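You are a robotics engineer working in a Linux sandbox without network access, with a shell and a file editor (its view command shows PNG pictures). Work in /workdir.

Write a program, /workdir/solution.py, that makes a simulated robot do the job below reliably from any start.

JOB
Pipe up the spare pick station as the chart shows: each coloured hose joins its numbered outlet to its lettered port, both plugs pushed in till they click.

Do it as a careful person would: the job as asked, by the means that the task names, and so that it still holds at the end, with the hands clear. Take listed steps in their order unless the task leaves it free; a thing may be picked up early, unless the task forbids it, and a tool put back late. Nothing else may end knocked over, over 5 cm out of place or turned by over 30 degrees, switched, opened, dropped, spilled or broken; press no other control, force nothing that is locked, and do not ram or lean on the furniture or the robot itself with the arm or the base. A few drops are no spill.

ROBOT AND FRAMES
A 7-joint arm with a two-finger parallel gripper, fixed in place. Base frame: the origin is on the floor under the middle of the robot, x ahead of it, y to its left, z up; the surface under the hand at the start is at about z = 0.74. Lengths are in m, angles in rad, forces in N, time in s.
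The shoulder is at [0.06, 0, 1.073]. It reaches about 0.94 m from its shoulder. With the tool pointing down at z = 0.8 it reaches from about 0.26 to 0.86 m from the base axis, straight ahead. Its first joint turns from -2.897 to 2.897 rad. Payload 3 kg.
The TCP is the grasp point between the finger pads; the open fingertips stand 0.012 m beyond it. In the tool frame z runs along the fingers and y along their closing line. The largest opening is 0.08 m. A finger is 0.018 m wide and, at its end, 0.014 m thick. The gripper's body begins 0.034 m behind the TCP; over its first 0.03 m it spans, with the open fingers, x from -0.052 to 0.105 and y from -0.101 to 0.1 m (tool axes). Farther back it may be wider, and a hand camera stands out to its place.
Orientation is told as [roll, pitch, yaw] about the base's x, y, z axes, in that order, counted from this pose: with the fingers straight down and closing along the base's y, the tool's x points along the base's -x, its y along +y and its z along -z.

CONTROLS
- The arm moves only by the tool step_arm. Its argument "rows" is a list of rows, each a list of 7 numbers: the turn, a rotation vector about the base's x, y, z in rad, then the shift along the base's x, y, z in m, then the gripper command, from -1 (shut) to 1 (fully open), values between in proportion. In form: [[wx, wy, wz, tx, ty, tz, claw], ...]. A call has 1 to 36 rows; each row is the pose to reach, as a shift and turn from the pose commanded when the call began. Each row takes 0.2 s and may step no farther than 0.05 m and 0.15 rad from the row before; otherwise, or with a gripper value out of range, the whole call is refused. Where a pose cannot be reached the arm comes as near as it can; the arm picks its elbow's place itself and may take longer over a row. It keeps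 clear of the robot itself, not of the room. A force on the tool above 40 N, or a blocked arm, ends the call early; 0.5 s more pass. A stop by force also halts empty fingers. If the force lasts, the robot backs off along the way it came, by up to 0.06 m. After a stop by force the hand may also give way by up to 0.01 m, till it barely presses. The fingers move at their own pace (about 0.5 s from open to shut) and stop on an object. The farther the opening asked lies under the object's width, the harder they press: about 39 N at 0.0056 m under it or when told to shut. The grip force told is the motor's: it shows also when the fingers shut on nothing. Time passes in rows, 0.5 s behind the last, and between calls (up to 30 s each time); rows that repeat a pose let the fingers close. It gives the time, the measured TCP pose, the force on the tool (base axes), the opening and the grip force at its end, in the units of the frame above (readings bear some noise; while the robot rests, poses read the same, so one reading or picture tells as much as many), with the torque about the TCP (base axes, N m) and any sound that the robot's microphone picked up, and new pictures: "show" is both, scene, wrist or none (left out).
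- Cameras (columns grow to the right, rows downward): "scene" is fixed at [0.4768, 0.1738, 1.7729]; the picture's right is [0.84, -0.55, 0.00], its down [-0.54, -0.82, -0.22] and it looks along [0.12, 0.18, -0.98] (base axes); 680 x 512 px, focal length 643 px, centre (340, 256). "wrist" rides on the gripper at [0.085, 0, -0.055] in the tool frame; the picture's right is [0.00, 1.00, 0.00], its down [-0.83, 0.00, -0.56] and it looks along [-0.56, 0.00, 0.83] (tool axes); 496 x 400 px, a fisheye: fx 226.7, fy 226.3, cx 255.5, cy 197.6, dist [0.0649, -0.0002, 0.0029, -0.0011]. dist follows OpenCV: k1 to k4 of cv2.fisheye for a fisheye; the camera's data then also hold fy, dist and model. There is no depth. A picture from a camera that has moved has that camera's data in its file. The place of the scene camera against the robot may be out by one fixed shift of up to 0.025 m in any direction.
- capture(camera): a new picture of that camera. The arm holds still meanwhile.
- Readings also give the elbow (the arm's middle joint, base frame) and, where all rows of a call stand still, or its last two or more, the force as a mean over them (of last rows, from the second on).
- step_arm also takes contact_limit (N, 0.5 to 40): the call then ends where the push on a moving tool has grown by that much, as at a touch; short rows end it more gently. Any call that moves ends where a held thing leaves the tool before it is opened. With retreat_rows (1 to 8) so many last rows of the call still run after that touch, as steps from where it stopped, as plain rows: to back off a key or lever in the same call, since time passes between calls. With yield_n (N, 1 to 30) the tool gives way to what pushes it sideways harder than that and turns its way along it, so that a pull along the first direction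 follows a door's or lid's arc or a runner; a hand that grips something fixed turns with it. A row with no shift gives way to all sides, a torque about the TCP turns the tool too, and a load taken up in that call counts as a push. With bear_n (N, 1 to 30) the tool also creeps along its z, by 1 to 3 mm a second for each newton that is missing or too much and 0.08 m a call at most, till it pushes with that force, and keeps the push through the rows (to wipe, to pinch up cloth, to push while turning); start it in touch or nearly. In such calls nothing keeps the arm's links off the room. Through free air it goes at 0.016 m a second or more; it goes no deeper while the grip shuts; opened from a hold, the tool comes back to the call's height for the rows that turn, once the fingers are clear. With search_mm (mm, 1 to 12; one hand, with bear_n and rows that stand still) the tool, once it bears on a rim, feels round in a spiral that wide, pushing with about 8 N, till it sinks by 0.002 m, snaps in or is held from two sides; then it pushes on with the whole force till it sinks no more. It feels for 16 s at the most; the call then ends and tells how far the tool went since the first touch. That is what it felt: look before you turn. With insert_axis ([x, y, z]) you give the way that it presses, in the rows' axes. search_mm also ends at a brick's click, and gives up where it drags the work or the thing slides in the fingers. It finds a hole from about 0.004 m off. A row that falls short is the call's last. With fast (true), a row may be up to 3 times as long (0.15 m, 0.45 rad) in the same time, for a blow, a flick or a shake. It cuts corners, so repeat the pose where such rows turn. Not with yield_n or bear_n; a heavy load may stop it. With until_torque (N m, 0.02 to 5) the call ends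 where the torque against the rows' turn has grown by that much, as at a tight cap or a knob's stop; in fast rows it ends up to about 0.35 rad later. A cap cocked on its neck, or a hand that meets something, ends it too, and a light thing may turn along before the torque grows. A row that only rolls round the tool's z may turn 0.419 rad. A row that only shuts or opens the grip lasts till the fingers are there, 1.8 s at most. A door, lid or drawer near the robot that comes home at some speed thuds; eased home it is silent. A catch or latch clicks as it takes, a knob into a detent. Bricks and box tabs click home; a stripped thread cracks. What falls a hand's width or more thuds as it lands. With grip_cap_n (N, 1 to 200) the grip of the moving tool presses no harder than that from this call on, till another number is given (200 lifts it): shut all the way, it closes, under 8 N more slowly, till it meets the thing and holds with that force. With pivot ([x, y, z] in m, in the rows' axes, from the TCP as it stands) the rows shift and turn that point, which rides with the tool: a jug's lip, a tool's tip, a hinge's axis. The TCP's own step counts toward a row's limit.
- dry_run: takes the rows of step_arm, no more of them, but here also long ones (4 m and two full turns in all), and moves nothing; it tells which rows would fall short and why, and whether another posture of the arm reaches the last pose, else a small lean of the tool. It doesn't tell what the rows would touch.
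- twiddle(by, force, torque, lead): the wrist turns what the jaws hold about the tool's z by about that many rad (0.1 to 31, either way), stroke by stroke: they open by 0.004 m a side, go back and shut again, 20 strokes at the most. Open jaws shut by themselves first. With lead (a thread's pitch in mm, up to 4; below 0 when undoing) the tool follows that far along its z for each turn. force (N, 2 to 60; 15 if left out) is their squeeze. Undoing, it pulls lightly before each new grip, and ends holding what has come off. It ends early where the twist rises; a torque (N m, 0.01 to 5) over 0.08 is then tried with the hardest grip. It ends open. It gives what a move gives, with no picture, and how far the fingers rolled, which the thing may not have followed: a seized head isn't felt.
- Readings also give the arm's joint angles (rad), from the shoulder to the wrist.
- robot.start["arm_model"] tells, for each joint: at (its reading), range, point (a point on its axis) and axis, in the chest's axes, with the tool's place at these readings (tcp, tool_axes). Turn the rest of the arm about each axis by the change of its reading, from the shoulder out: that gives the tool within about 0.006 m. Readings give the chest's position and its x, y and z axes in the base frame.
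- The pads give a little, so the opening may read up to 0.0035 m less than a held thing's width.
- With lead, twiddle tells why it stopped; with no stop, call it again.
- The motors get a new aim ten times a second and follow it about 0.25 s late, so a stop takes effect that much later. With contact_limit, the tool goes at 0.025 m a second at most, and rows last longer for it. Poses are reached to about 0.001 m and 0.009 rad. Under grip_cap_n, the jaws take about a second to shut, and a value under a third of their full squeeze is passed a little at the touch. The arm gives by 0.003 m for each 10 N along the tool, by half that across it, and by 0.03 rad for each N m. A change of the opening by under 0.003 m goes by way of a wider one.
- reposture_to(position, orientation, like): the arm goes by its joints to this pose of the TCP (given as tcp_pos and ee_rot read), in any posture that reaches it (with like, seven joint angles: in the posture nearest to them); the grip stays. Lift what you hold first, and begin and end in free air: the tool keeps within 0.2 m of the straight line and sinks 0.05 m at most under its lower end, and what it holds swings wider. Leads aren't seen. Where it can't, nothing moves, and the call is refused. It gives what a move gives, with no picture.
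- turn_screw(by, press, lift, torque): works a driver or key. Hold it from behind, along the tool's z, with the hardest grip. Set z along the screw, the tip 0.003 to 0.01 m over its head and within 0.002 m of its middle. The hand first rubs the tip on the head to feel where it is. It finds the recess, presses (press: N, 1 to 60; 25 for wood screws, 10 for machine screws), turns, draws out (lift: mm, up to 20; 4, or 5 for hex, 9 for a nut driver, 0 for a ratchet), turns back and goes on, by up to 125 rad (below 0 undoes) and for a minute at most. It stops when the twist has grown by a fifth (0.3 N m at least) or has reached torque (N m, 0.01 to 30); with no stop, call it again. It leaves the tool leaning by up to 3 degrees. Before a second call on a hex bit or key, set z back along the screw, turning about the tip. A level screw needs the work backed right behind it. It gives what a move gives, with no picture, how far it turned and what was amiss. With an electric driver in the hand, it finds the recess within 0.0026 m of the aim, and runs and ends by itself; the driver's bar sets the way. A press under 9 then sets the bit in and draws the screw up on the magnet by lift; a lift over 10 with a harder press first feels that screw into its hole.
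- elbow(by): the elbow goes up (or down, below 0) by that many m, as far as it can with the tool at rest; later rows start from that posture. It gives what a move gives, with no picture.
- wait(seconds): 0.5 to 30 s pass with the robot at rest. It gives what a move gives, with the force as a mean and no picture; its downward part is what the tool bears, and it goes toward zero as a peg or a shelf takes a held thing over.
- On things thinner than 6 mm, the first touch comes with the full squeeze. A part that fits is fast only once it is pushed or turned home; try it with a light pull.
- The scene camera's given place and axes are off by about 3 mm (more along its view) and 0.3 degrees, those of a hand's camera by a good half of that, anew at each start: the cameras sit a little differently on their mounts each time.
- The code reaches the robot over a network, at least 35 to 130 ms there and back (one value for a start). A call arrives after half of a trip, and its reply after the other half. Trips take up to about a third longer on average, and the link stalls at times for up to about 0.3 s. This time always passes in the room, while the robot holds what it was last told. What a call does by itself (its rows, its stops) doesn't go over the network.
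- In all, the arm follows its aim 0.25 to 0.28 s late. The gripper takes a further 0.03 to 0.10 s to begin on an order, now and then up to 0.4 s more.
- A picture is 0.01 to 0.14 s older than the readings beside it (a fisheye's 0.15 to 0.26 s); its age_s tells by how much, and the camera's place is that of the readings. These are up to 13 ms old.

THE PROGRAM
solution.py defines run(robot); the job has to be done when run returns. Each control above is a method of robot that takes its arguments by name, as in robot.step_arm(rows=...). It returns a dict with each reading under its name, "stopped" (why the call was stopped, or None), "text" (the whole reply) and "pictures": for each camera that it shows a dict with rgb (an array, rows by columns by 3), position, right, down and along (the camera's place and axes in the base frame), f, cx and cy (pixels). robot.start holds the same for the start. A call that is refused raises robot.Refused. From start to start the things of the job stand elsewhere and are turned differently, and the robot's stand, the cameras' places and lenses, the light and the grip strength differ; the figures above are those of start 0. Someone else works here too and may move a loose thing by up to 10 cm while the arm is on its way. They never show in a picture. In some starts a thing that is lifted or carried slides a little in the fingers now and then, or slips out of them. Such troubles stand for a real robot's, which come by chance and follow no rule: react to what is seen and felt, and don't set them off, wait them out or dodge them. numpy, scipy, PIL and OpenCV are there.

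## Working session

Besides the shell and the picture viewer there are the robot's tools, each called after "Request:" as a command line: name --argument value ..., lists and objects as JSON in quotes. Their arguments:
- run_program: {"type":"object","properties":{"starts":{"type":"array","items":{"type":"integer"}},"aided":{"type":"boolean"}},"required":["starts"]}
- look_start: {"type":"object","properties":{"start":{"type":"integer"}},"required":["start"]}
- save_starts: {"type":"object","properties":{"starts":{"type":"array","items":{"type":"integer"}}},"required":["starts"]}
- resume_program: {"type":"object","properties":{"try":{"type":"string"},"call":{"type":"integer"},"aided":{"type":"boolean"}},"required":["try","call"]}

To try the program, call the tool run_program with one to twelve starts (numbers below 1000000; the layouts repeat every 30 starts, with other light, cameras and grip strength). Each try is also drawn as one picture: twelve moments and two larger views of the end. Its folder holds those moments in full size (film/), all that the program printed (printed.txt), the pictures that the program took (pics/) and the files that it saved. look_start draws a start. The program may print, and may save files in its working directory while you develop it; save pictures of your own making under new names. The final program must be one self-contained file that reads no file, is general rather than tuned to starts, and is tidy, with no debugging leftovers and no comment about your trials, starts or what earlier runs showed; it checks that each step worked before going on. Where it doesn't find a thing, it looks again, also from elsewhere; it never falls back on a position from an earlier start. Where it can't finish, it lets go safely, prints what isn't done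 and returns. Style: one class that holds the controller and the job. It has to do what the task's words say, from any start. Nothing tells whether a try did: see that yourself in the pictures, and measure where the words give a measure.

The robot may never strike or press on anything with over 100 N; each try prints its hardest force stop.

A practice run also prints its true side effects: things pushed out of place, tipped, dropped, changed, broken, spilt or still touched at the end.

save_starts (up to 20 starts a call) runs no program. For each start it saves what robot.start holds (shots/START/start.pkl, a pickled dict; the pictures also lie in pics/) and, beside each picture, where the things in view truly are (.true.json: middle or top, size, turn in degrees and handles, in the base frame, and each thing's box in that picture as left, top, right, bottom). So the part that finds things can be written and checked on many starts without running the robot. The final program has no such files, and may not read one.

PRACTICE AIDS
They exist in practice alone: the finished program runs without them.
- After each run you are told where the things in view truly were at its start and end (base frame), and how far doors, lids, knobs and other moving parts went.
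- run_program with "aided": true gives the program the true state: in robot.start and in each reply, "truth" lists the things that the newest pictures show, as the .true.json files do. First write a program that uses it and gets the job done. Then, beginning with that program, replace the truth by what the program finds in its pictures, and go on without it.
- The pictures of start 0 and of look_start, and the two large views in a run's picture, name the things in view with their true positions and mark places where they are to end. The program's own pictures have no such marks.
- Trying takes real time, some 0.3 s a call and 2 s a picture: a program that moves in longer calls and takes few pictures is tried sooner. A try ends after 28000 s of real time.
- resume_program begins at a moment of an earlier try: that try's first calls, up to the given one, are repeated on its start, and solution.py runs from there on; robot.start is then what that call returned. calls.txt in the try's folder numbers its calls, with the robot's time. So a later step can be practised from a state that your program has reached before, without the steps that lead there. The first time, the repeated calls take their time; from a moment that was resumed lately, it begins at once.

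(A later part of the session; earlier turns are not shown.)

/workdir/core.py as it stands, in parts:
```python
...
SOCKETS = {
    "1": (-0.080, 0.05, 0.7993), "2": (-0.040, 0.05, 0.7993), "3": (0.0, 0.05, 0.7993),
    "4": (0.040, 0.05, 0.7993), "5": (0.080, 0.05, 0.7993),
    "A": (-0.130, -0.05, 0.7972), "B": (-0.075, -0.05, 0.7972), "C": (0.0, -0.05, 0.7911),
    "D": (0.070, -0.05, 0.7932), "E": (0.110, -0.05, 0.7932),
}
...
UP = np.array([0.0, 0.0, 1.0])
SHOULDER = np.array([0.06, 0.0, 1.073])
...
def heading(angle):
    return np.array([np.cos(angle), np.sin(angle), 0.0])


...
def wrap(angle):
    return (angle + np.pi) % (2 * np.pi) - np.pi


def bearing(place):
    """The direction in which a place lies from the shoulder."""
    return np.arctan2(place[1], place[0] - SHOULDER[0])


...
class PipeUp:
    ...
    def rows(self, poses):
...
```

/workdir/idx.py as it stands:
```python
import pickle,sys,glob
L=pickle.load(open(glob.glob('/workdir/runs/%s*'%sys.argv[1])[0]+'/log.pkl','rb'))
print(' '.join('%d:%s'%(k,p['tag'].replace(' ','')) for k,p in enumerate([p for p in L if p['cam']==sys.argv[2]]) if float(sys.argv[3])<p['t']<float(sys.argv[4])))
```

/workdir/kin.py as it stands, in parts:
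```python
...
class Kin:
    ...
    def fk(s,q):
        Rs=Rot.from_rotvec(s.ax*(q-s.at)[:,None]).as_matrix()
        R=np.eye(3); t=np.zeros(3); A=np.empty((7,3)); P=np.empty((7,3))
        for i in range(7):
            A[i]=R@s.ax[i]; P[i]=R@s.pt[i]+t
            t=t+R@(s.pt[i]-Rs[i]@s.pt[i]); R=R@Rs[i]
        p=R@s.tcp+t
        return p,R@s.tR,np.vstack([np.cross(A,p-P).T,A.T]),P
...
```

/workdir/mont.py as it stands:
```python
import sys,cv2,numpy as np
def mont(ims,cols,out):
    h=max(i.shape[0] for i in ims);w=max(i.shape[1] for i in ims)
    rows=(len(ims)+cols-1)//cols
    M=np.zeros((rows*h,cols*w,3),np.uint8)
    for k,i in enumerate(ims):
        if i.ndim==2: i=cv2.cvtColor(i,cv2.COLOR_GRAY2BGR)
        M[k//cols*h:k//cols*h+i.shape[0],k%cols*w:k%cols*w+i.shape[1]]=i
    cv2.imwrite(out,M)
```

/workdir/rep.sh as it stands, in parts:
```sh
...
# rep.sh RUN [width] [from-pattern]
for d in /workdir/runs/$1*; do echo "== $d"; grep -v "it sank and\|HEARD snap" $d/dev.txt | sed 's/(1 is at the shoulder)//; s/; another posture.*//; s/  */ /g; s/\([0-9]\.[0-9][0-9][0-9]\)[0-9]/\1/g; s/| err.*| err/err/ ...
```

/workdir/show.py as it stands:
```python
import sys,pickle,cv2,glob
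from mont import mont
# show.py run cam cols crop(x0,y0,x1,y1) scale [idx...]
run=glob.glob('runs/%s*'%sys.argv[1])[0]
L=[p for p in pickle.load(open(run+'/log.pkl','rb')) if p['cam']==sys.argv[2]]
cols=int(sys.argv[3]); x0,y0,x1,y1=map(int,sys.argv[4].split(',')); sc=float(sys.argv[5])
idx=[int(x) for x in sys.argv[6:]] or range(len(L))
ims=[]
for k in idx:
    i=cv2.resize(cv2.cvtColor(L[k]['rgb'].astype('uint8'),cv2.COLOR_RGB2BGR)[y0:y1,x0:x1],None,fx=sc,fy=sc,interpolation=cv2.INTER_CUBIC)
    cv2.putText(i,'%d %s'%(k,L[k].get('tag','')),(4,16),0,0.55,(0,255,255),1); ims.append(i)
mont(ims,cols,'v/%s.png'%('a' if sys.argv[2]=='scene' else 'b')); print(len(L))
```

```bash
cd /workdir; cat > tilt.py <<'E'
import re,glob,sys
for f in sorted(glob.glob('/workdir/runs/%s*/dev.txt'%sys.argv[1])):
    o=[];prev=None;s=''
    for l in open(f):
        w=l.split()
        if len(w)<2: continue
        if '=====' in l: s=w[-1]; o.append(s+':')
        if not o: continue
        if w[1]=='way': o[-1]+='P'
        if w[1]=='shift': o[-1]+='>'
        if w[1]=='hose': o[-1]+='h'
        if w[1]=='flat': o[-1]+='.'
        if w[1]=='STOP': o[-1]+='{STOP}' if 'force' in l else '{%s}'%' '.join(w[5:9])
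        if w[1]=='SHORT' and prev!='ins': o[-1]+='{short}'
        if w[1]=='HEARD' and 'snap' not in l: o[-1]+='{%s}'%w[2]
        if w[1]=='lean': prev='lean'
        m=re.search(r'true shift \[(.*)\] w \S+ tilt (\d+)',l)
        if m and prev=='lean':
            if int(m[2])>5: o[-1]+='t%s'%m[2]
            prev=None
        if w[1]=='insert': o[-1]+=w[-1][0]; prev='ins' if w[-1]=='in' else None
        if w[1]=='shove' and o[-1][-1]!='S': o[-1]+='S'
    print(f.split('/')[-2][4:],' '.join(x for x in o if not x.endswith(':P.i')))
E
python3 tilt.py 031; grep -h KEY runs/031*/dev.txt | cut -c9-120 | sort | uniq -c | sort -rn | head -5
```

```text
start31 1:>P.i 2:P.t20roP.i A:P.t11oP.i B:>P.i E:P.t8rri 3:>P.i 4:P.P...i 5:>P.rri C:
start32 1:>P.i 2:P.rri A:>P..i D:>P.i 3:P..i C:P.t7i
start34 A:P..i E:>P.i 4:P..i 5:>P.i
start35 A:PP.i E:>P.i 3:>P.i C:P{4: the arm was}>P.P.i
start36 E:>P.i C:>P.i
start37 1:>P.i 2:P.t7rri D:>P.i E:>P.t8rri 3:h>P.i 4:P..i 5:>P.i C:
start39 1:>P.i D:>P.i C:>P.i
start40 1:>P.i 3:>P.i 5:P.{thud}i C:P.P.i
start41 1:>P.rri 3:>P..i C:>P.P..i
start43 1:P..i A:P.t14iS B:P.t8i D:P.ri E:P.t6i 4:P...P.i C:>P...P.P.P.ri
start44 1:>P.i B:P.t8rri D:>P.i 3:>P.i 4:P.t7i 5:P..i
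start45 A:P.t10rriS E:>P.i 3:P..P.i
     24   KEY ()
      2   KEY ((the forearm leant on something, up to 5 N ))
      2   KEY ((the forearm leant on something, up to 4 N ))
      1   KEY ((the forearm leant on something, up to 7 N ))
      1   KEY ((the forearm leant on something, up to 6 N ))
```

```bash
cd /workdir; for d in runs/031*; do awk -v d=${d#runs/031_} '/=====/{s=$4} /leant/{print d,s,$1,prev} {if($2!="dry")prev=substr($0,8,70)}' $d/dev.txt; done; for d in runs/031*; do for t in $(awk '/leant/{print $1}' $d/dev.txt); do awk -v t=$t -v d=${d#runs/031_} '{a[NR]=$0} $1==t{print d; print a[NR-1]; print}' $d/calls_dev.txt | cut -c1-130; done; done
```

```text
start31 4 647.7 way 51.0000 0.0000 0.0092
start31 4 650.2    KEY ((the forearm leant on something, up to 5 N ))
start35 C 620.9 way 51.0000 -21.2522 0.0038
start35 C 622.3    STOP stopped in row 4: the arm was blocked (forearm on something ou
start35 C 623.3    KEY ((stops so far 1) (the forearm leant on something, up to 47 N )
start36 3 428.6 way 44.0000 0.0000 0.0104
start36 3 430.0    KEY ((the forearm leant on something, up to 7 N ))
start36 3 437.4 lean 45 0
start36 4 471.8 way 44.0000 0.0000 0.0104
start36 4 473.2    KEY ((the forearm leant on something, up to 19 N ))
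start36 4 475.1 flat True -0.0008 [-0.28 -0.02  2.59]
start36 4 480.6 lean 45 0
start31
 645.6 4 [0.239 0.066 0.797] F [-0.15, 0.07, 0.03] w 0.0192 q [ 0.71  0.92 -0.39  1.58 -0.7   0.46 -1.41] {}
 647.7 8 [0.238 0.064 0.756] F [-0.5, 0.0, 0.2] w 0.0194 q [ 0.72  1.02 -0.42  1.54 -0.68  0.41 -1.38] {}
start31
 649.1 3 [0.238 0.064 0.756] F [0.3, 0.13, -0.01] w 0.0106 q [ 0.72  1.02 -0.42  1.54 -0.68  0.41 -1.38] {}
 650.2 3 [0.238 0.065 0.756] F [0.2, -1.29, 3.26] w 0.0106 q [ 0.73  1.02 -0.43  1.54 -0.68  0.41 -1.38] {}
start35
 617.1 5 [0.16  0.119 0.843] F [0.6, 0.3, 0.2] w 0.0193 q [ 0.52  0.46 -0.22  2.21  0.18  0.23 -3.11] {}
 620.9 6 [0.204 0.091 0.798] F [-0.03, -0.38, 0.0] w 0.0193 q [ 0.82  0.75 -0.49  2.28  0.42 -0.36 -2.76] {}
start35
 620.9 6 [0.204 0.091 0.798] F [-0.03, -0.38, 0.0] w 0.0193 q [ 0.82  0.75 -0.49  2.28  0.42 -0.36 -2.76] {}
 622.3 8 [0.205 0.095 0.782] F [-0.7, -0.9, -0.3] w 0.0193 q [ 0.76  0.8  -0.43  2.24  0.46 -0.4  -2.8 ] {}
start35
 622.3 8 [0.205 0.095 0.782] F [-0.7, -0.9, -0.3] w 0.0193 q [ 0.76  0.8  -0.43  2.24  0.46 -0.4  -2.8 ] {}
 623.3 2 [0.205 0.095 0.782] F [-0.01, 0.18, -0.2] w 0.0193 q [ 0.76  0.8  -0.43  2.24  0.46 -0.4  -2.8 ] {}
start36
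 426.7 5 [ 0.258 -0.021  0.797] F [0.4, -0.4, 0.8] w 0.0192 q [ 0.88  0.83 -0.69  1.95 -0.6   0.57 -1.04] {}
 428.6 7 [ 0.257 -0.02   0.757] F [-0.4, -0.3, -0.6] w 0.0192 q [ 0.84  0.92 -0.64  1.89 -0.58  0.56 -1.01] {}
start36
 428.6 7 [ 0.257 -0.02   0.757] F [-0.4, -0.3, -0.6] w 0.0192 q [ 0.84  0.92 -0.64  1.89 -0.58  0.56 -1.01] {}
 430.0 3 [ 0.257 -0.02   0.757] F [-0.15, -0.08, 0.14] w 0.0101 q [ 0.84  0.92 -0.64  1.89 -0.58  0.56 -1.01] {}
start36
 431.9 1 [ 0.257 -0.021  0.757] F [-0.2, -0.2, 0.8] w 0.0101 q [ 0.85  0.93 -0.65  1.9  -0.59  0.56 -1.  ] {}
 437.4 24 [0.013 0.064 0.941] F [0.1, 0.1, 0.4] w 0.0101 q [ 0.44  0.47  0.03  1.71  0.19  1.35 -2.76] {}
start36
 469.9 5 [0.249 0.026 0.797] F [0.2, -0.5, -0.4] w 0.0193 q [ 0.96  0.91 -0.77  1.93 -0.6   0.38 -1.19] {}
 471.8 7 [0.25  0.025 0.755] F [0.4, 0.1, 0.8] w 0.0193 q [ 0.93  1.01 -0.74  1.88 -0.59  0.34 -1.14] {}
start36
 471.8 7 [0.25  0.025 0.755] F [0.4, 0.1, 0.8] w 0.0193 q [ 0.93  1.01 -0.74  1.88 -0.59  0.34 -1.14] {}
 473.2 3 [0.25  0.025 0.755] F [0.0, -0.52, 0.26] w 0.0102 q [ 0.93  1.01 -0.74  1.88 -0.59  0.34 -1.14] {}
start36
 474.3 3 [0.249 0.026 0.755] F [-0.28, -0.02, 2.59] w 0.0102 q [ 0.94  1.01 -0.74  1.88 -0.59  0.34 -1.13] {}
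 475.1 1 [0.249 0.025 0.757] F [0.5, 0.2, 0.8] w 0.0102 q [ 0.94  1.01 -0.74  1.88 -0.59  0.34 -1.13] {}
start36
 475.1 1 [0.249 0.025 0.757] F [0.5, 0.2, 0.8] w 0.0102 q [ 0.94  1.01 -0.74  1.88 -0.59  0.34 -1.13] {}
 480.6 24 [0.048 0.058 0.935] F [0.1, 0.0, -0.6] w 0.0102 q [ 0.35  0.66  0.04  1.44  0.21  1.66 -2.8 ] {}
```

```bash
cd /workdir; cat kin.py | head -40; python3 - <<'E'
import pickle,numpy as np
np.set_printoptions(precision=3,suppress=True,linewidth=200)
s=pickle.load(open('shots/6/start.pkl','rb'))
print(s['arm_model'])
E
grep STOP runs/031_start35/dev.txt; grep -A25 "622.3 8" runs/031_start35/calls_dev.txt | head -5 | cut -c1-200
```

```text
import numpy as np,pickle
from lib0 import *
class Kin:
    def __init__(s,start):
        m=start['arm_model']; c=np.array(start['chest position'])
        s.at=np.array(m['at']); s.lim=np.array(m['range']); s.pt=np.array(m['point'])+c; s.ax=np.array([unit(a) for a in m['axis']])
        s.tcp=np.array(m['tcp'])+c; s.tR=Rot.from_matrix(np.array(m['tool_axes']).T).as_matrix()
    def fk(s,q):
        Rs=Rot.from_rotvec(s.ax*(q-s.at)[:,None]).as_matrix()
        R=np.eye(3); t=np.zeros(3); A=np.empty((7,3)); P=np.empty((7,3))
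        for i in range(7):
            A[i]=R@s.ax[i]; P[i]=R@s.pt[i]+t
            t=t+R@(s.pt[i]-Rs[i]@s.pt[i]); R=R@Rs[i]
        p=R@s.tcp+t
        return p,R@s.tR,np.vstack([np.cross(A,p-P).T,A.T]),P
    def ik(s,p,R,q,margin=0.05,it=60):
        q=np.array(q,float); lo=s.lim[:,0]+margin; hi=s.lim[:,1]-margin; lo[3]=0.35
        for k in range(it):
            pp,RR,J,_=s.fk(q); e=np.r_[p-pp,0.3*Rot.from_matrix(R@RR.T).as_rotvec()]; J[3:]*=0.3
            if np.linalg.norm(e)<5e-4: return q
            free=np.ones(7,bool)
            for _ in range(3):
                Jf=J*free; dq=Jf.T@np.linalg.solve(Jf@Jf.T+1e-4*np.eye(6),e)
                bad=((q<=lo)&(dq<0))|((q>=hi)&(dq>0))
                if not bad.any(): break
                free&=~bad
            q=np.clip(q+dq*min(1,0.4/(abs(dq).max()+1e-9)),lo,hi)
        return None
    def solve(s,p,R):
        hd=np.arctan2(p[1],p[0]-0.06); sols=[]
        for q3 in (0,0.7,-0.7):
            for q7 in (-2.6,-0.8,1.2):
                q=s.ik(p,R,[hd-q3*0.8,0.5,q3,1.8,0,0.9,q7],it=30)
                if q is not None: sols.append(q)
        return min(sols,key=lambda q:abs(q[2])+0.3*abs(q[4])) if sols else None
{'at': [1.23028, -0.46059, 0.02426, 2.70299, 0.01379, 0.89902, 1.2432], 'range': [[-2.86234, 2.86234], [-1.72788, 1.72788], [-2.86234, 2.86234], [0.10472, 3.03687], [-2.86234, 2.86234], [-0.57596, 3.12414], [-3.64774, 2.07694]], 'point': [[0.06, 0.0, 0.0], [0.06, 0.0, 0.0], [0.0131, -0.1324, 0.2831], [0.0359, -0.0621, 0.3197], [0.148, 0.2715, 0.1454], [0.148, 0.2715, 0.1454], [0.1763, 0.3548, 0.0384]], 'axis': [[0.0, 0.0, 1.0], [-0.9426, 0.334, 0.0], [-0.1485, -0.419, 0.8958], [-0.9495, 0.3134, -0.0108], [0.2518, 0.7412, -0.6223], [-0.9469, 0.3216, 0.0], [0.0, 0.0002, -1.0]], 'slides': [False, False, False, False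, False, False, False], 'tcp': [0.1763, 0.3549, -0.0616], 'tool_axes': [[-1.0, -0.0001, 0.0], [-0.0001, 1.0, 0.0001], [0.0, 0.0002, -1.0]]}
 622.3    STOP stopped in row 4: the arm was blocked (forearm on something outside); the commanded pose is now the measured o
 622.3 8 [0.205 0.095 0.782] F [-0.7, -0.9, -0.3] w 0.0193 q [ 0.76  0.8  -0.43  2.24  0.46 -0.4  -2.8 ] {}
 623.3 2 [0.205 0.095 0.782] F [-0.01, 0.18, -0.2] w 0.0193 q [ 0.76  0.8  -0.43  2.24  0.46 -0.4  -2.8 ] {}
 625.2 3 [0.204 0.094 0.829] F [-0.3, -0.25, -0.22] w 0.0193 q [ 0.86  0.68 -0.53  2.31  0.47 -0.32 -2.83] {}
 627.2 7 [0.206 0.094 1.04 ] F [0.9, -0.1, 0.1] w 0.0193 q [ 1.7   0.48 -1.47  2.35  0.47  0.17 -2.91] {}
 632.9 8 [0.234 0.03  0.97 ] F [0.0, -0.1, 0.3] w 0.0193 q [ 0.24  0.11 -0.13  2.29 -0.66  0.54 -1.7 ] {}
```

View /workdir/runs/031_start36/film.png

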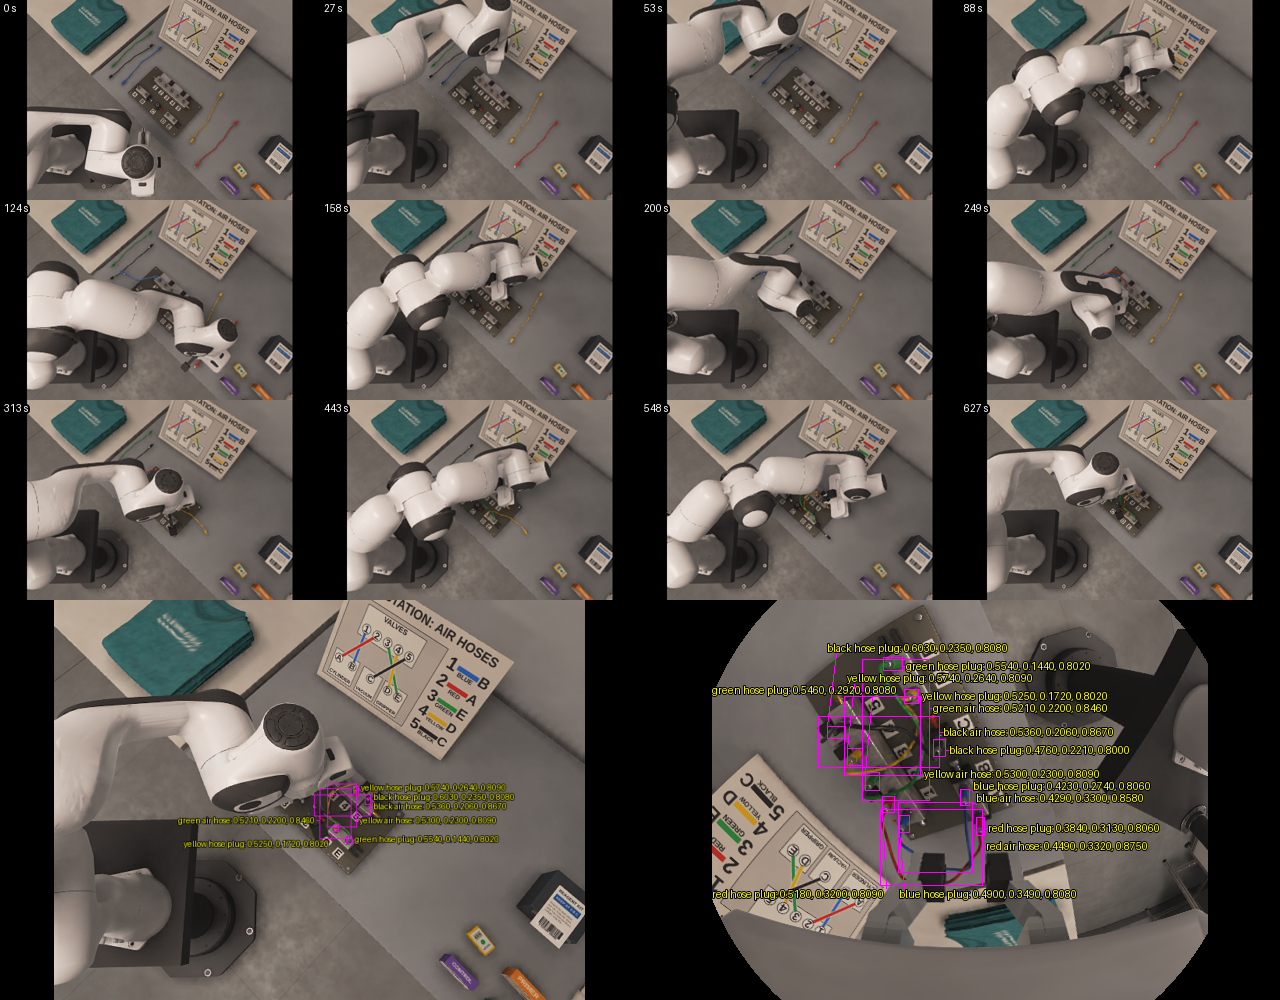

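```bash
cd /workdir; cat > t_wr.py <<'E'
import re,glob,pickle,numpy as np,sys
from kin import Kin
from core import *
np.set_printoptions(precision=3,suppress=True,linewidth=200)
K=Kin(pickle.load(open('shots/6/start.pkl','rb')))
res=[]
for d in sorted(glob.glob('runs/03[01]*')):
    L=pickle.load(open(d+'/log.pkl','rb')); o,F=L[-1]['origin'],L[-1]['frame']
    dev=open(d+'/dev.txt').read().split('\n')
    seat=[(float(l.split()[0]),l.split()[2]) for l in dev if ' insert ' in l and l.endswith(' in')]
    lean=[float(l.split()[0]) for l in dev if 'leant' in l]
    for l in open(d+'/calls_dev.txt'):
        m=re.match(r' *([\d.]+) \d+ \[(.*?)\] F.* q \[(.*?)\]',l)
        if not m: continue
        t=float(m[1]); q=np.array(m[3].split(),float); S=[s for tt,s in seat if tt<t]
        if not S: continue
        p,R,J,P=K.fk(q); W=(P[5]-o)@F; ax=J[3:,5]@F
        tops=np.array([SOCKETS[s] for s in S])+[0,0,.028]
        rel=tops-W; al=rel@ax; rad=np.linalg.norm(rel-np.outer(al,ax),axis=1)
        dist=np.hypot(rad,np.maximum(np.maximum(-.10-al,al-.10),0)); k=dist.argmin()
        res.append((dist[k],d[-7:],t,S[k],W,al[k],rad[k],any(0<=x-t<1.6 for x in lean),q[2],q[4],q[5]))
res.sort(key=lambda r:r[0]); seen=set()
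for r in res:
    key=(r[1],int(r[2]/25))
    if key in seen: continue
    seen.add(key)
    if r[0]>0.095: break
    print('%.3f %s %.0f %s W%s along %.3f rad %.3f %s q3 %.1f q5 %.1f q6 %.1f'%r)
E
python3 t_wr.py
```

```text
0.044 start35 622 3 W[ 0.054 -0.028  0.888] along 0.104 rad 0.043 True q3 -0.4 q5 0.5 q6 -0.4
0.048 start31 658 D W[ 0.14  -0.039  0.925] along 0.118 rad 0.044 False q3 -0.4 q5 -0.7 q6 0.4
0.048 start36 472 D W[ 0.118 -0.037  0.925] along 0.104 rad 0.048 True q3 -0.7 q5 -0.6 q6 0.3
0.049 start36 475 D W[ 0.113 -0.035  0.925] along 0.102 rad 0.049 True q3 -0.7 q5 -0.6 q6 0.3
0.051 start31 648 D W[ 0.139 -0.042  0.927] along 0.117 rad 0.048 True q3 -0.4 q5 -0.7 q6 0.4
0.053 start40 585 D W[ 0.123 -0.095  0.899] along 0.090 rad 0.053 False q3 -0.8 q5 -0.1 q6 -0.3
0.059 _start0 635 D W[ 0.108 -0.05   0.928] along 0.097 rad 0.059 False q3 -0.6 q5 -0.5 q6 0.8
0.059 _start0 676 D W[ 0.129 -0.04   0.936] along 0.116 rad 0.057 False q3 -0.3 q5 -0.7 q6 0.7
0.060 start43 484 D W[ 0.117 -0.049  0.93 ] along 0.102 rad 0.060 False q3 -0.6 q5 -0.5 q6 0.4
0.060 start36 432 D W[ 0.119 -0.041  0.933] along 0.107 rad 0.060 False q3 -0.7 q5 -0.6 q6 0.6
0.061 start43 505 D W[ 0.129 -0.035  0.936] along 0.116 rad 0.059 False q3 -0.4 q5 -0.7 q6 0.6
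0.062 start26 468 D W[ 0.113 -0.024  0.932] along 0.104 rad 0.062 False q3 -0.6 q5 -0.3 q6 0.5
0.062 _start0 674 D W[ 0.125 -0.036  0.938] along 0.115 rad 0.060 False q3 -0.3 q5 -0.7 q6 0.7
0.062 start43 474 D W[ 0.112 -0.047  0.93 ] along 0.099 rad 0.062 False q3 -0.6 q5 -0.5 q6 0.4
0.063 start45 574 D W[ 0.131 -0.021  0.941] along 0.124 rad 0.058 False q3 -0.3 q5 -0.9 q6 0.6
0.063 start45 576 D W[ 0.131 -0.021  0.941] along 0.124 rad 0.058 False q3 -0.3 q5 -0.9 q6 0.6
0.066 start41 534 D W[ 0.133 -0.009  0.941] along 0.129 rad 0.059 False q3 -0.7 q5 -1.0 q6 0.0
0.066 start26 431 D W[ 0.114 -0.046  0.934] along 0.101 rad 0.066 False q3 -0.6 q5 -0.4 q6 0.8
0.068 start37 609 D W[ 0.125 -0.038  0.938] along 0.111 rad 0.067 False q3 -0.6 q5 -0.8 q6 0.5
0.069 _start0 615 D W[ 0.124 -0.046  0.941] along 0.113 rad 0.067 False q3 -0.4 q5 -0.4 q6 0.8
0.069 start37 600 D W[ 0.129 -0.04   0.94 ] along 0.115 rad 0.068 False q3 -0.6 q5 -0.8 q6 0.5
0.069 _start0 584 D W[ 0.127 -0.047  0.943] along 0.117 rad 0.067 False q3 -0.4 q5 -0.5 q6 0.8
0.071 _start0 566 D W[ 0.124 -0.057  0.939] along 0.109 rad 0.070 False q3 -0.4 q5 -0.6 q6 0.8
0.072 _start0 547 D W[ 0.128 -0.058  0.941] along 0.113 rad 0.071 False q3 -0.3 q5 -0.6 q6 0.8
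0.075 _start0 525 D W[ 0.125 -0.05   0.944] along 0.112 rad 0.074 False q3 -0.3 q5 -0.6 q6 0.8
0.077 start43 427 D W[ 0.102 -0.066  0.935] along 0.091 rad 0.077 False q3 -0.6 q5 -0.4 q6 0.5
0.080 start31 587 D W[ 0.147 -0.071  0.939] along 0.120 rad 0.078 False q3 -0.4 q5 -0.7 q6 0.9
0.081 start43 425 D W[ 0.098 -0.063  0.937] along 0.089 rad 0.081 False q3 -0.6 q5 -0.4 q6 0.5
0.082 start21 566 D W[ 0.131 -0.031  0.949] along 0.118 rad 0.080 False q3 -0.3 q5 -1.1 q6 0.5
0.082 start34 539 D W[ 0.134 -0.026  0.943] along 0.113 rad 0.081 False q3 -0.5 q5 -1.0 q6 0.6
0.082 start39 409 A W[-0.211 -0.046  0.949] along -0.126 rad 0.078 False q3 0.7 q5 0.1 q6 0.8
0.083 start43 713 D W[ 0.113 -0.071  0.934] along 0.091 rad 0.083 False q3 -0.6 q5 -0.7 q6 0.3
0.083 start43 756 D W[ 0.113 -0.065  0.937] along 0.093 rad 0.083 False q3 -0.5 q5 -0.8 q6 0.4
0.083 start44 477 D W[ 0.148 -0.059  0.944] along 0.121 rad 0.081 False q3 -0.3 q5 -0.7 q6 0.9
0.084 start32 530 D W[ 0.135 -0.027  0.945] along 0.115 rad 0.083 False q3 -0.5 q5 -0.9 q6 0.6
0.085 start34 695 D W[ 0.134 -0.107  0.913] along 0.093 rad 0.085 False q3 -0.9 q5 -0.3 q6 -0.2
0.086 start32 479 A W[-0.214 -0.044  0.952] along -0.129 rad 0.081 False q3 0.6 q5 0.3 q6 0.8
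0.087 start44 518 D W[ 0.163 -0.044  0.953] along 0.142 rad 0.076 False q3 -0.2 q5 -0.7 q6 0.5
0.087 start32 583 3 W[0.117 0.047 0.953] along 0.159 rad 0.064 False q3 -0.4 q5 -0.5 q6 0.9
0.088 start31 394 A W[-0.24  -0.039  0.947] along -0.147 rad 0.075 False q3 0.1 q5 0.7 q6 0.4
0.090 start39 494 D W[ 0.134 -0.011  0.953] along 0.124 rad 0.087 False q3 -0.6 q5 -1.2 q6 0.3
0.091 start31 747 A W[-0.258  0.047  0.897] along -0.164 rad 0.065 False q3 -0.6 q5 1.1 q6 0.5
0.091 start35 625 3 W[ 0.049 -0.028  0.936] along 0.109 rad 0.091 False q3 -0.5 q5 0.5 q6 -0.3
0.092 start41 488 D W[ 0.15  -0.051  0.949] along 0.121 rad 0.089 False q3 -0.3 q5 -0.9 q6 0.8
0.094 start43 677 D W[ 0.121 -0.071  0.942] along 0.093 rad 0.094 False q3 -0.5 q5 -0.9 q6 0.4
```

```bash
cd /workdir; cat > t_wr2.py <<'E'
import re,glob,pickle,numpy as np,sys
from kin import Kin
from core import *
np.set_printoptions(precision=3,suppress=True,linewidth=200)
K=Kin(pickle.load(open('shots/6/start.pkl','rb')))
D=[]
for d in sorted(glob.glob('runs/03[01]*')):
    last=-99
    for l in open(d+'/calls_dev.txt'):
        m=re.match(r' *([\d.]+) \d+ \[(.*?)\] F.* q \[(.*?)\]',l)
        if not m or len(m[2].split())<3: continue
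        t=float(m[1]); q=np.array(m[3].split(),float)
        if float(m[2].split()[2])<.77 and t>last+12:
            last=t; p,R,J,P=K.fk(q); D.append((p,R,q,J[3:,5],P[5]))
print(len(D))
p,R,q,ax,W=D[3]; print(R.T@ax,R.T@(W-p),q[6],np.cos(q[6]),np.sin(q[6]))
def pred(p,R,x):
    j7=p-0.207*R[:,2]; out=heading(bearing(j7)); left=np.cross(UP,out)
    r=np.linalg.norm((j7-SHOULDER)[:2])
    E=SHOULDER+out*(x[0]+x[1]*r)+UP*(x[2]+x[3]*r)-x[4]*(R[:,2]@left)*left
    d=R.T@(E-j7); return -np.arctan2(d[1],d[0])
f=lambda x:[wrap(pred(p,R,x)-q[6]) for p,R,q,_,_ in D]
r=least_squares(f,[0,.4,.35,0,.2],loss='cauchy',f_scale=.15); e=np.abs(f(r.x)); print(r.x,np.percentile(e,[50,80,90,95,99]))
for k in np.argsort(-e)[:14]: print('%.2f'%e[k],D[k][2],'%.2f %.2f'%(D[k][1][:,2]@heading(bearing(D[k][0])),D[k][1][2,2]))
E
python3 t_wr2.py
```

```text
229
[ 0.964 -0.266  0.   ] [-0.023 -0.085 -0.207] 1.84 -0.2659638756089804 0.9639829961524481
[  8642.976 -29610.049  20787.755 -13993.321   3189.251] [0.092 0.185 0.259 0.358 0.875]
1.45 [ 1.24  0.96 -0.81  2.36 -0.06 -0.3  -1.92] 0.49 -0.78
1.07 [ 1.25  0.99 -0.86  2.24 -0.32 -0.24 -1.69] 0.50 -0.77
0.94 [ 1.05  1.02 -0.94  2.28 -0.52 -0.28 -1.45] 0.50 -0.77
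0.72 [ 1.22  1.06 -1.01  2.26 -0.77 -0.32 -1.21] 0.50 -0.78
0.53 [ 0.45  0.54  0.65  2.53  0.87 -0.06  1.33] 0.22 -0.94
0.47 [0.51 0.55 0.6  2.49 0.46 0.07 1.46] 0.16 -0.94
0.44 [ 0.58  0.71 -0.42  2.18 -0.32 -0.01 -2.08] 0.32 -0.92
0.44 [0.52 0.67 0.62 2.31 0.13 0.24 1.49] 0.11 -0.92
0.43 [ 1.34  1.36 -0.57  1.01  1.08  0.48 -0.63] 0.49 -0.87
0.43 [ 0.97  0.41  0.2   2.61 -0.59  0.15  0.93] 0.00 -1.00
0.41 [ 1.    0.57  0.35  2.3  -0.58  0.35  1.07] 0.00 -1.00
0.38 [ 0.43  0.53 -0.31  2.36  0.53  0.31 -0.81] 0.00 -1.00
0.32 [ 1.32  0.71 -0.32  1.96  0.56  0.5   1.9 ] 0.06 -1.00
0.32 [-0.44  0.55  0.39  2.38 -0.04  0.26 -1.6 ] 0.01 -0.98
```

```bash
cd /workdir; python3 idx.py 031_start31 wrist 838 890; python3 idx.py 031_start37 wrist 750 810; grep -B3 -A6 "thud" runs/031_start40/dev.txt | grep -v dry | cut -c1-140; grep "measure black" runs/031*/dev.txt | awk -F'lk ' '{split($1,a,"/"); printf "%s:%.2f/%.2f ",substr(a[2],10),$2,$3}'
```

```text
84:overlook842 85:overlook852 86:overlook863 87:close_views868 88:close_views870 89:overlook874 90:overlook885
75:overlook755 76:overlook769 77:overlook779 78:overlook785 79:overlook795 80:overlook804
 535.9 flat True -0.0003 [ 0.16 -0.42  3.19]
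 536.8 gauge black -0.0011 0.7505 true shift [-1.6 -0.4  0.7] w 0.0100 tilt 92
 536.8 lean 45 1
 551.4    HEARD thud
 551.4 gauge black -0.0004 0.9238 true shift [-0.   0.3  0.7] w 0.0099 tilt 2
 560.5    HEARD snap
 561.8 press 3/2.5[1 0 0] 6/3.9[0 1 4] 8/5.9[ 0 -1  6] 11/7.1[-1 -1 11] 14/10.3[-1 -1 14] 18/12.0[ 0 -1 16]snap
 561.8 pull 3.0700 0.0001 None
 562.8 insert 5 0.0000 0.0000 in
 567.0 ===== black C
31:0.93/0.95 31:0.72/0.74 31:0.84/0.99 31:0.63/0.75 31:0.67/0.72 31:0.56/0.58 32:1.02/1.03 32:0.75/0.77 32:0.98/0.99 32:0.71/0.72 34:1.01/1.03 34:0.73/0.76 34:1.01/1.02 34:0.75/0.76 34:0.89/0.90 34:0.70/0.72 35:1.05/1.06 35:0.77/0.79 35:0.79/0.80 35:0.64/0.64 35:0.81/0.84 35:0.63/0.64 35:0.81/0.87 35:0.63/0.67 35:0.85/0.86 35:0.64/0.67 36:1.04/1.05 36:0.72/0.73 36:0.88/0.92 36:0.70/0.72 36:0.92/0.94 36:0.67/0.67 37:1.01/1.03 37:0.76/0.78 37:1.06/1.08 37:0.77/0.82 39:1.01/1.03 39:0.75/0.78 39:0.81/0.86 39:0.68/0.70 39:0.90/0.91 39:0.66/0.66 40:1.05/1.06 40:0.73/0.74 40:0.92/0.93 40:0.66/0.67 40:0.97/0.98 40:0.68/0.69 41:1.02/1.04 41:0.77/0.77 41:0.93/0.94 41:0.71/0.71 41:0.90/0.92 41:0.73/0.74 41:0.96/0.96 41:0.75/0.76 43:0.99/1.01 43:0.75/0.77 43:0.88/1.00 43:0.69/0.71 43:0.80/0.90 43:0.65/0.70 43:0.92/0.93 43:0.73/0.75 43:0.89/0.91 43:0.71/0.71 43:0.88/0.89 43:0.67/0.69 44:1.06/1.06 44:0.78/0.78 44:-0.04/0.88 44:0.20/0.56 45:1.06/1.06 45:0.79/0.81 45:0.72/0.84 45:0.55/0.63 
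```

```bash
cd /workdir; python3 show.py 031_start31 wrist 3 60,20,460,290 1.0 84 86 87 88 89; cp v/b.png v/c.png; python3 show.py 031_start37 wrist 3 60,20,460,290 1.0 75 77 78; python3 -c "
import cv2,numpy as np
a=cv2.imread('v/c.png');b=cv2.imread('v/b.png');cv2.imwrite('v/b.png',np.vstack([a,b]))"
```

```text
92
81
```

View /workdir/v/b.png

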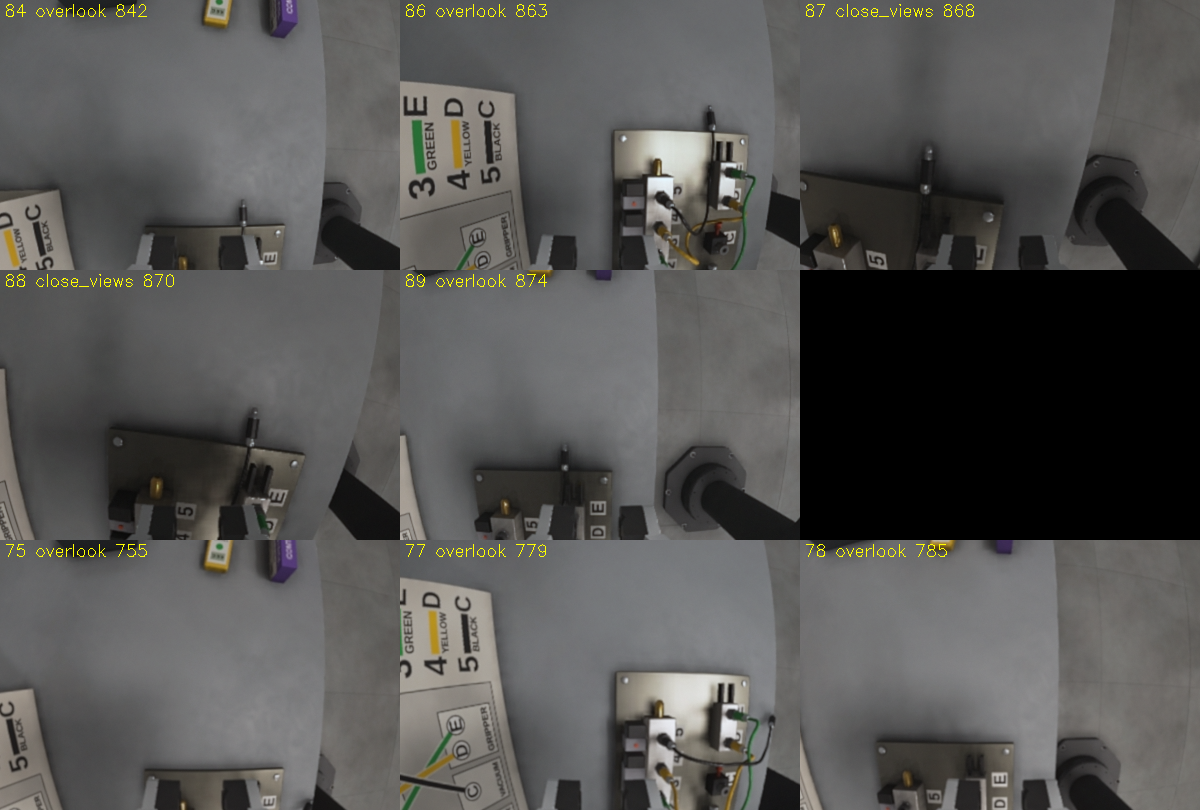

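```bash
cd /workdir; cat > land.py <<'E'
import pickle,glob,sys,re,numpy as np
np.set_printoptions(precision=3,suppress=True,linewidth=200)
col,first=sys.argv[2],sys.argv[3]
for d in sorted(glob.glob('runs/%s*'%sys.argv[1])):
    L=pickle.load(open(d+'/log.pkl','rb')); dev=open(d+'/dev.txt').read()
    if '===== %s %s'%(col,first) not in dev: continue
    part=dev[dev.index('===== %s %s'%(col,first)):]; ln=re.search(r'lean (\S+ \S+)',part)
    nxt=part.split('=====')[2] if part.count('=====')>1 else ''
    for p in L:
        if first in p['seated'] and p['cam']=='wrist':
            T=[((t['centre']-p['origin'])@p['frame'],t) for t in p['truth'] if t['name']==col+' hose plug']
            T=[x for x in T if x[0][2]<.79]
            if T: print(d[5:],'o',p['origin'][:2].round(2),ln[1],T[0][0],'tilt',T[0][1]['tilt'],'yaw',(T[0][1]['yaw']+135+90)%180-90); break
E
python3 land.py 03 black 5
```

```text
030_start0 o [0.58 0.33] 20 0 [ 0.145 -0.129  0.752] tilt 56 yaw -24.0
030_start12 o [0.41 0.22] 45 1 [0.216 0.027 0.745] tilt 90 yaw 38.0
030_start21 o [0.51 0.26] 45 0 [ 0.193 -0.127  0.751] tilt 64 yaw -29.0
030_start26 o [0.51 0.33] 45 0 [ 0.206 -0.07   0.749] tilt 67 yaw -11.0
031_start31 o [0.55 0.36] 30 0 [ 0.185 -0.036  0.747] tilt 77 yaw -27.0
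031_start32 o [0.44 0.26] 45 0 [0.228 0.026 0.746] tilt 90 yaw 28.0
031_start34 o [0.44 0.33] 45 0 [0.224 0.037 0.745] tilt 90 yaw 35.0
031_start35 o [0.44 0.19] 45 1 [0.21  0.096 0.745] tilt 90 yaw 52.0
031_start36 o [0.51 0.26] 45 0 [ 0.222 -0.059  0.746] tilt 85 yaw 0.0
031_start37 o [0.51 0.19] 45 0 [ 0.096 -0.151  0.753] tilt 50 yaw -55.0
031_start39 o [0.44 0.19] 45 1 [0.179 0.142 0.745] tilt 89 yaw 80.0
031_start40 o [0.4  0.29] 45 1 [0.237 0.044 0.745] tilt 90 yaw 32.0
031_start41 o [0.48 0.22] 45 0 [ 0.222 -0.045  0.746] tilt 87 yaw 10.0
031_start43 o [0.55 0.29] 45 0 [0.094 0.148 0.747] tilt 74 yaw -42.0
031_start44 o [0.51 0.33] 45 0 [ 0.169 -0.108  0.752] tilt 55 yaw -17.0
031_start45 o [0.55 0.29] 45 0 [ 0.218 -0.069  0.747] tilt 74 yaw -6.0
```

```bash
cd /workdir; cat > moved.py <<'E'
import pickle,glob,sys,numpy as np
np.set_printoptions(precision=3,suppress=True,linewidth=200)
names=set()
for d in sorted(glob.glob('runs/%s*'%sys.argv[1])):
    L=pickle.load(open(d+'/log.pkl','rb')); dev=open(d+'/dev.txt').read().split('\n')
    t0={}
    for l in dev:
        if '=====' in l: t0.setdefault(l.split()[2],float(l.split()[0]))
    seen={}; o=[]
    for p in L:
        for t in p['truth']:
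            n=t['name']; names.add(n)
            if 'plug' in n: continue
            if 'hose' in n and any(abs(0)==0 and p['t']>t0.get(n.split()[0],1e9)+12 for _ in [0]): continue
            c=np.array(t['centre'])
            if n in seen and np.linalg.norm(c-seen[n])>.025: o.append('%s@%.0f %s'%(n.split()[0],p['t'],((c-seen[n])@L[-1]['frame'])[:2].round(2)))
            seen[n]=c
    print(d[5:],' '.join(o))
print(names)
E
python3 moved.py 03
```

```text
030_start0 
030_start12 
030_start21 green@100 [-0.02 -0.04]
030_start26 
031_start31 black@208 [0.05 0.  ]
031_start32 green@111 [0.03 0.  ]
031_start34 
031_start35 
031_start36 
031_start37 folded@653 [-0.    0.01]
031_start39 
031_start40 
031_start41 
031_start43 
031_start44 green@110 [0.03 0.  ]
031_start45 
{'yellow hose plug', 'piping chart', 'green hose plug', 'control box', 'shipping label', 'yellow air hose', 'enzyme box', 'black air hose', 'blue hose plug', 'black hose plug', 'red hose plug', 'folded teal t-shirt', 'primer box', 'label feeder', 'temperature logger', 'green air hose', 'red air hose', 'blue air hose'}
```

```bash
cd /workdir; f(){ awk -v a="===== $2" '$0~a{f=1;next} /=====/{f=0} f' runs/031_start$1/dev.txt | grep "way \|flat\|gauge\|lean\|shift\|measure" | sed 's/  */ /g; s/\([0-9]\.[0-9][0-9][0-9]\)[0-9]/\1/g; s/| err.*| err/err/; s/true shift/T/; s/ 0\./ ./g;s/-0\./-./g' | cut -c1-100 | awk '$2=="measure"&&p=="measure"{next} {p=$2; print}'; echo; }; f 43 "yellow 4"; f 43 "black C"; f 40 "black C"; f 45 "green 3" | head -8; f 31 "yellow 4" | head -5
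```

```text
 461.2 measure yellow err [ .3 -.8 .2] yaw -.4 z .746 pitch 2.9 lk .97
 461.2 way 51.000 7.427 .009
 468.4 flat True -.000 [ 1.14 -.2 2.61]
 469.1 gauge yellow .005 .841 T [6.8 .8 1.5] w .010 tilt 90
 476.3 flat True .000 [ 1.1 -.24 5.93]
 477.2 gauge yellow .005 .782 T [ 6.5 -.8 1.5] w .009 tilt 90
 484.3 flat True .000 [ .98 -.55 5.74]
 485.1 gauge yellow .006 .738 T [7.4 .7 2. ] w .010 tilt 90
 501.4 measure yellow err [ .7 -. .6] yaw -.2 z .746 pitch -2.8 lk .95
 501.4 way 51.000 .000 .014
 507.8 flat True .000 [-1.43 -1.18 6.1 ]
 508.6 gauge yellow .000 .781 T [ .6 -. 2.2] w .009 tilt 90
 508.6 lean 40 0
 515.9 gauge yellow -.000 .378 T [0. .4 2.1] w .009 tilt 1

 637.4 measure black err [ 1. -.5 -.2] yaw -40.0 z .748 pitch -13.6 lk 1.00
 637.4 shift [0.285 .006] [ .978 -.208] 90.000 (True 0) 0 3 .010 .345
 672.6 measure black err [ .3 -.5 -1. ] yaw -.5 z .744 pitch 1.2 lk .90
 672.6 way 51.000 -7.427 .005
 679.4 flat True .000 [ 1.13 -.01 3.42]
 680.2 gauge black -.003 .688 T [-3.1 -.2 2.4] w .010 tilt 90
 687.3 flat True -.000 [-.46 -.15 2.3 ]
 688.0 gauge black .003 .500 T [5.1 .5 1.5] w .010 tilt 90
 695.1 flat True .000 [-.48 -.66 2.49]
 695.9 gauge black .003 .542 T [ 3.7 -.5 2. ] w .009 tilt 90
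 707.4 measure black err [ 1.3 -.1 .1] yaw -1.1 z .746 pitch 2.7 lk .93
 707.4 way 51.000 -7.427 .007
 714.4 flat True -.001 [-.01 .18 .03]
 715.2 gauge black -.000 .563 T [ .9 -.1 1.7] w .010 tilt 90
 727.9 measure black err [ .8 -.8 1. ] yaw -.7 z .746 pitch 2.2 lk .91
 727.9 way 51.000 7.427 .004
 734.8 flat True .000 [-1.35 -.25 3.6 ]
 735.5 gauge black -.000 .568 T [0.3 .6 1.4] w .010 tilt 89
 750.5 measure black err [1.1 .4 .6] yaw -.8 z .746 pitch 2.1 lk .89
 750.5 way 51.000 -14.729 .009
 757.3 flat True -.000 [-.26 .17 3.17]
 758.1 gauge black .001 .618 T [2.6 .5 1.8] w .009 tilt 90
 758.1 lean 285 0
 767.2 gauge black -.000 .860 T [0.9 .7 1.9] w .009 tilt 1

 578.9 measure black err [1.1 . .2] yaw -.7 z .746 pitch 1.1 lk .93
 578.9 way 51.000 -7.427 .009
 586.3 flat True -.000 [0. . 1.32]
 587.1 gauge black -.000 .598 T [0.4 .5 1. ] w .010 tilt 89
 603.0 measure black err [1.1 .3 1.3] yaw -.1 z .747 pitch 2.1 lk .98
 603.0 way 51.000 -14.729 .009
 610.0 flat True -.000 [ .07 -.44 4.8 ]
 610.8 gauge black .001 .696 T [ 2.2 -.2 .8] w .009 tilt 91
 610.8 lean 285 0
 619.8 gauge black .000 .900 T [0.7 .2 .6] w .009 tilt 2

 482.9 measure green err [ 1.1 -.1 -.7] yaw -.9 z .745 pitch -11.7 lk .96
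 482.9 way 51.000 20.372 .008
 490.3 flat False .000 [-.16 .13 -.06]
 491.1 gauge green .001 .736 T [ 1.9 .3 -.6] w .010 tilt 90
 497.5 flat False -.000 [0.14 .1 .45]
 498.4 gauge green .004 .817 T [ 5.7 -.3 -.7] w .009 tilt 88
 523.7 measure green err [ .9 .1 -.3] yaw .0 z .745 pitch -.1 lk .96
 523.7 way 51.000 21.252 .007
 627.8 measure yellow err [ 1.2 -.1 -1.3] yaw -2.8 z .746 pitch -13.0 lk .97
 627.8 way 51.000 .000 .028
 632.6 flat False -.001 [-.02 .07 -.15]
 633.6 gauge yellow -.000 .618 T [-.8 .1 .7] w .010 tilt 84
 642.9 measure yellow err [ 1.5 -.2 -.8] yaw -2.8 z .745 pitch -8.8 lk .96
```

```bash
cd /workdir; cat >> t_wr2.py <<'E'
print()
def fore(p,R):
    j7=p-0.207*R[:,2]; rel=j7-SHOULDER; out=heading(bearing(j7)); L=min(np.linalg.norm(rel),0.76)
    drop=np.arctan2(-rel[2],rel@out)+np.arccos(np.clip((L*L+0.44**2-0.33**2)/(2*L*0.44),-1,1))
    left=np.cross(UP,out)
    return np.cos(drop)*out-np.sin(drop)*UP+0.15*(R[:,2]@left)*left,out,drop
E=[];rows=[]
for p,R,q,_,_ in D:
    f,out,drop=fore(p,R); d=-R.T@f; e=wrap(-np.arctan2(d[1],d[0])-q[6]); E.append(abs(e))
    above=R[:,2]@(np.sin(drop)*out+np.cos(drop)*UP)
    if above>-0.1 or q[5]<0.2: rows.append((above,np.degrees(drop),R[:,2]@out,R[:,2]@np.cross(UP,out),q[2],q[4],q[5],e))
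print(np.percentile(E,[50,80,90,95,99]))
for r in sorted(rows)[::-1][:44]: print('ab %.2f drop %.0f out %.2f left %.2f q3 %.1f q5 %.1f q6 %.2f e %.1f'%r)
E
python3 t_wr2.py | tail -46
```

```text
0.72 [ 1.22  1.06 -1.01  2.26 -0.77 -0.32 -1.21] 0.50 -0.78
0.53 [ 0.45  0.54  0.65  2.53  0.87 -0.06  1.33] 0.22 -0.94
0.47 [0.51 0.55 0.6  2.49 0.46 0.07 1.46] 0.16 -0.94
0.44 [ 0.58  0.71 -0.42  2.18 -0.32 -0.01 -2.08] 0.32 -0.92
0.44 [0.52 0.67 0.62 2.31 0.13 0.24 1.49] 0.11 -0.92
0.43 [ 1.34  1.36 -0.57  1.01  1.08  0.48 -0.63] 0.49 -0.87
0.43 [ 0.97  0.41  0.2   2.61 -0.59  0.15  0.93] 0.00 -1.00
0.41 [ 1.    0.57  0.35  2.3  -0.58  0.35  1.07] 0.00 -1.00
0.38 [ 0.43  0.53 -0.31  2.36  0.53  0.31 -0.81] 0.00 -1.00
0.32 [ 1.32  0.71 -0.32  1.96  0.56  0.5   1.9 ] 0.06 -1.00
0.32 [-0.44  0.55  0.39  2.38 -0.04  0.26 -1.6 ] 0.01 -0.98

[0.135 0.281 0.365 0.453 0.629]
ab -0.02 drop 60 out 0.42 left -0.47 q3 -0.8 q5 -0.1 q6 -0.30 e 1.0
ab -0.03 drop 59 out 0.43 left -0.47 q3 -0.7 q5 -1.9 q6 0.07 e -0.6
ab -0.04 drop 59 out 0.43 left -0.46 q3 -1.0 q5 -0.8 q6 -0.32 e 0.2
ab -0.04 drop 59 out 0.42 left -0.47 q3 -0.7 q5 -1.9 q6 0.06 e -0.6
ab -0.04 drop 58 out 0.43 left -0.47 q3 -0.9 q5 -0.5 q6 -0.28 e 0.5
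ab -0.06 drop 59 out 0.39 left -0.48 q3 -0.8 q5 -1.8 q6 -0.04 e -0.7
ab -0.07 drop 56 out 0.43 left -0.47 q3 -0.9 q5 -0.3 q6 -0.24 e 0.6
ab -0.07 drop 54 out 0.41 left 0.59 q3 0.9 q5 1.0 q6 -0.06 e 0.1
ab -0.07 drop 59 out 0.38 left -0.51 q3 -0.7 q5 -1.7 q6 0.13 e -0.5
ab -0.12 drop 54 out 0.40 left -0.49 q3 -0.9 q5 -1.0 q6 -0.12 e -0.1
ab -0.19 drop 50 out 0.40 left -0.49 q3 -0.7 q5 -1.0 q6 0.02 e -0.2
ab -0.24 drop 48 out 0.38 left -0.50 q3 -0.6 q5 -1.0 q6 0.10 e -0.2
ab -0.30 drop 57 out 0.22 left 0.37 q3 0.5 q5 1.2 q6 0.12 e 0.4
ab -0.31 drop 60 out 0.18 left 0.28 q3 0.7 q5 0.9 q6 -0.06 e 0.2
ab -0.32 drop 56 out 0.23 left 0.36 q3 0.5 q5 1.2 q6 0.12 e 0.4
ab -0.34 drop 53 out 0.27 left 0.27 q3 0.4 q5 0.9 q6 0.05 e 0.3
ab -0.35 drop 50 out 0.30 left -0.25 q3 -0.4 q5 -0.3 q6 -0.01 e 0.1
ab -0.36 drop 69 out 0.00 left -0.00 q3 -0.2 q5 -0.5 q6 -0.11 e -0.3
ab -0.36 drop 56 out 0.20 left 0.27 q3 0.2 q5 1.1 q6 0.14 e 0.5
ab -0.38 drop 69 out -0.01 left 0.00 q3 -0.1 q5 -0.2 q6 -0.08 e -0.2
ab -0.39 drop 50 out 0.29 left -0.02 q3 0.0 q5 -0.4 q6 0.01 e -0.3
ab -0.41 drop 58 out 0.12 left 0.32 q3 0.6 q5 0.5 q6 0.07 e -0.0
ab -0.41 drop 58 out 0.13 left 0.16 q3 0.2 q5 0.7 q6 0.06 e 0.3
ab -0.42 drop 65 out 0.00 left -0.00 q3 -0.0 q5 -0.3 q6 -0.00 e -0.2
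ab -0.43 drop 54 out 0.17 left 0.24 q3 0.3 q5 0.7 q6 0.12 e 0.2
ab -0.44 drop 64 out 0.00 left -0.00 q3 -0.0 q5 0.1 q6 0.03 e 0.0
ab -0.45 drop 64 out -0.00 left 0.00 q3 0.1 q5 -0.4 q6 0.05 e -0.3
ab -0.47 drop 62 out 0.00 left -0.00 q3 0.0 q5 -0.2 q6 0.07 e -0.2
ab -0.48 drop 61 out 0.00 left -0.00 q3 0.0 q5 -0.1 q6 0.09 e -0.1
ab -0.49 drop 61 out -0.01 left -0.00 q3 0.0 q5 -0.0 q6 0.10 e -0.0
ab -0.49 drop 60 out 0.00 left -0.00 q3 0.2 q5 -0.6 q6 0.15 e -0.4
ab -0.50 drop 59 out 0.01 left -0.00 q3 0.1 q5 -0.2 q6 0.12 e -0.1
ab -0.55 drop 57 out -0.00 left -0.00 q3 -0.1 q5 0.2 q6 0.19 e 0.1
```

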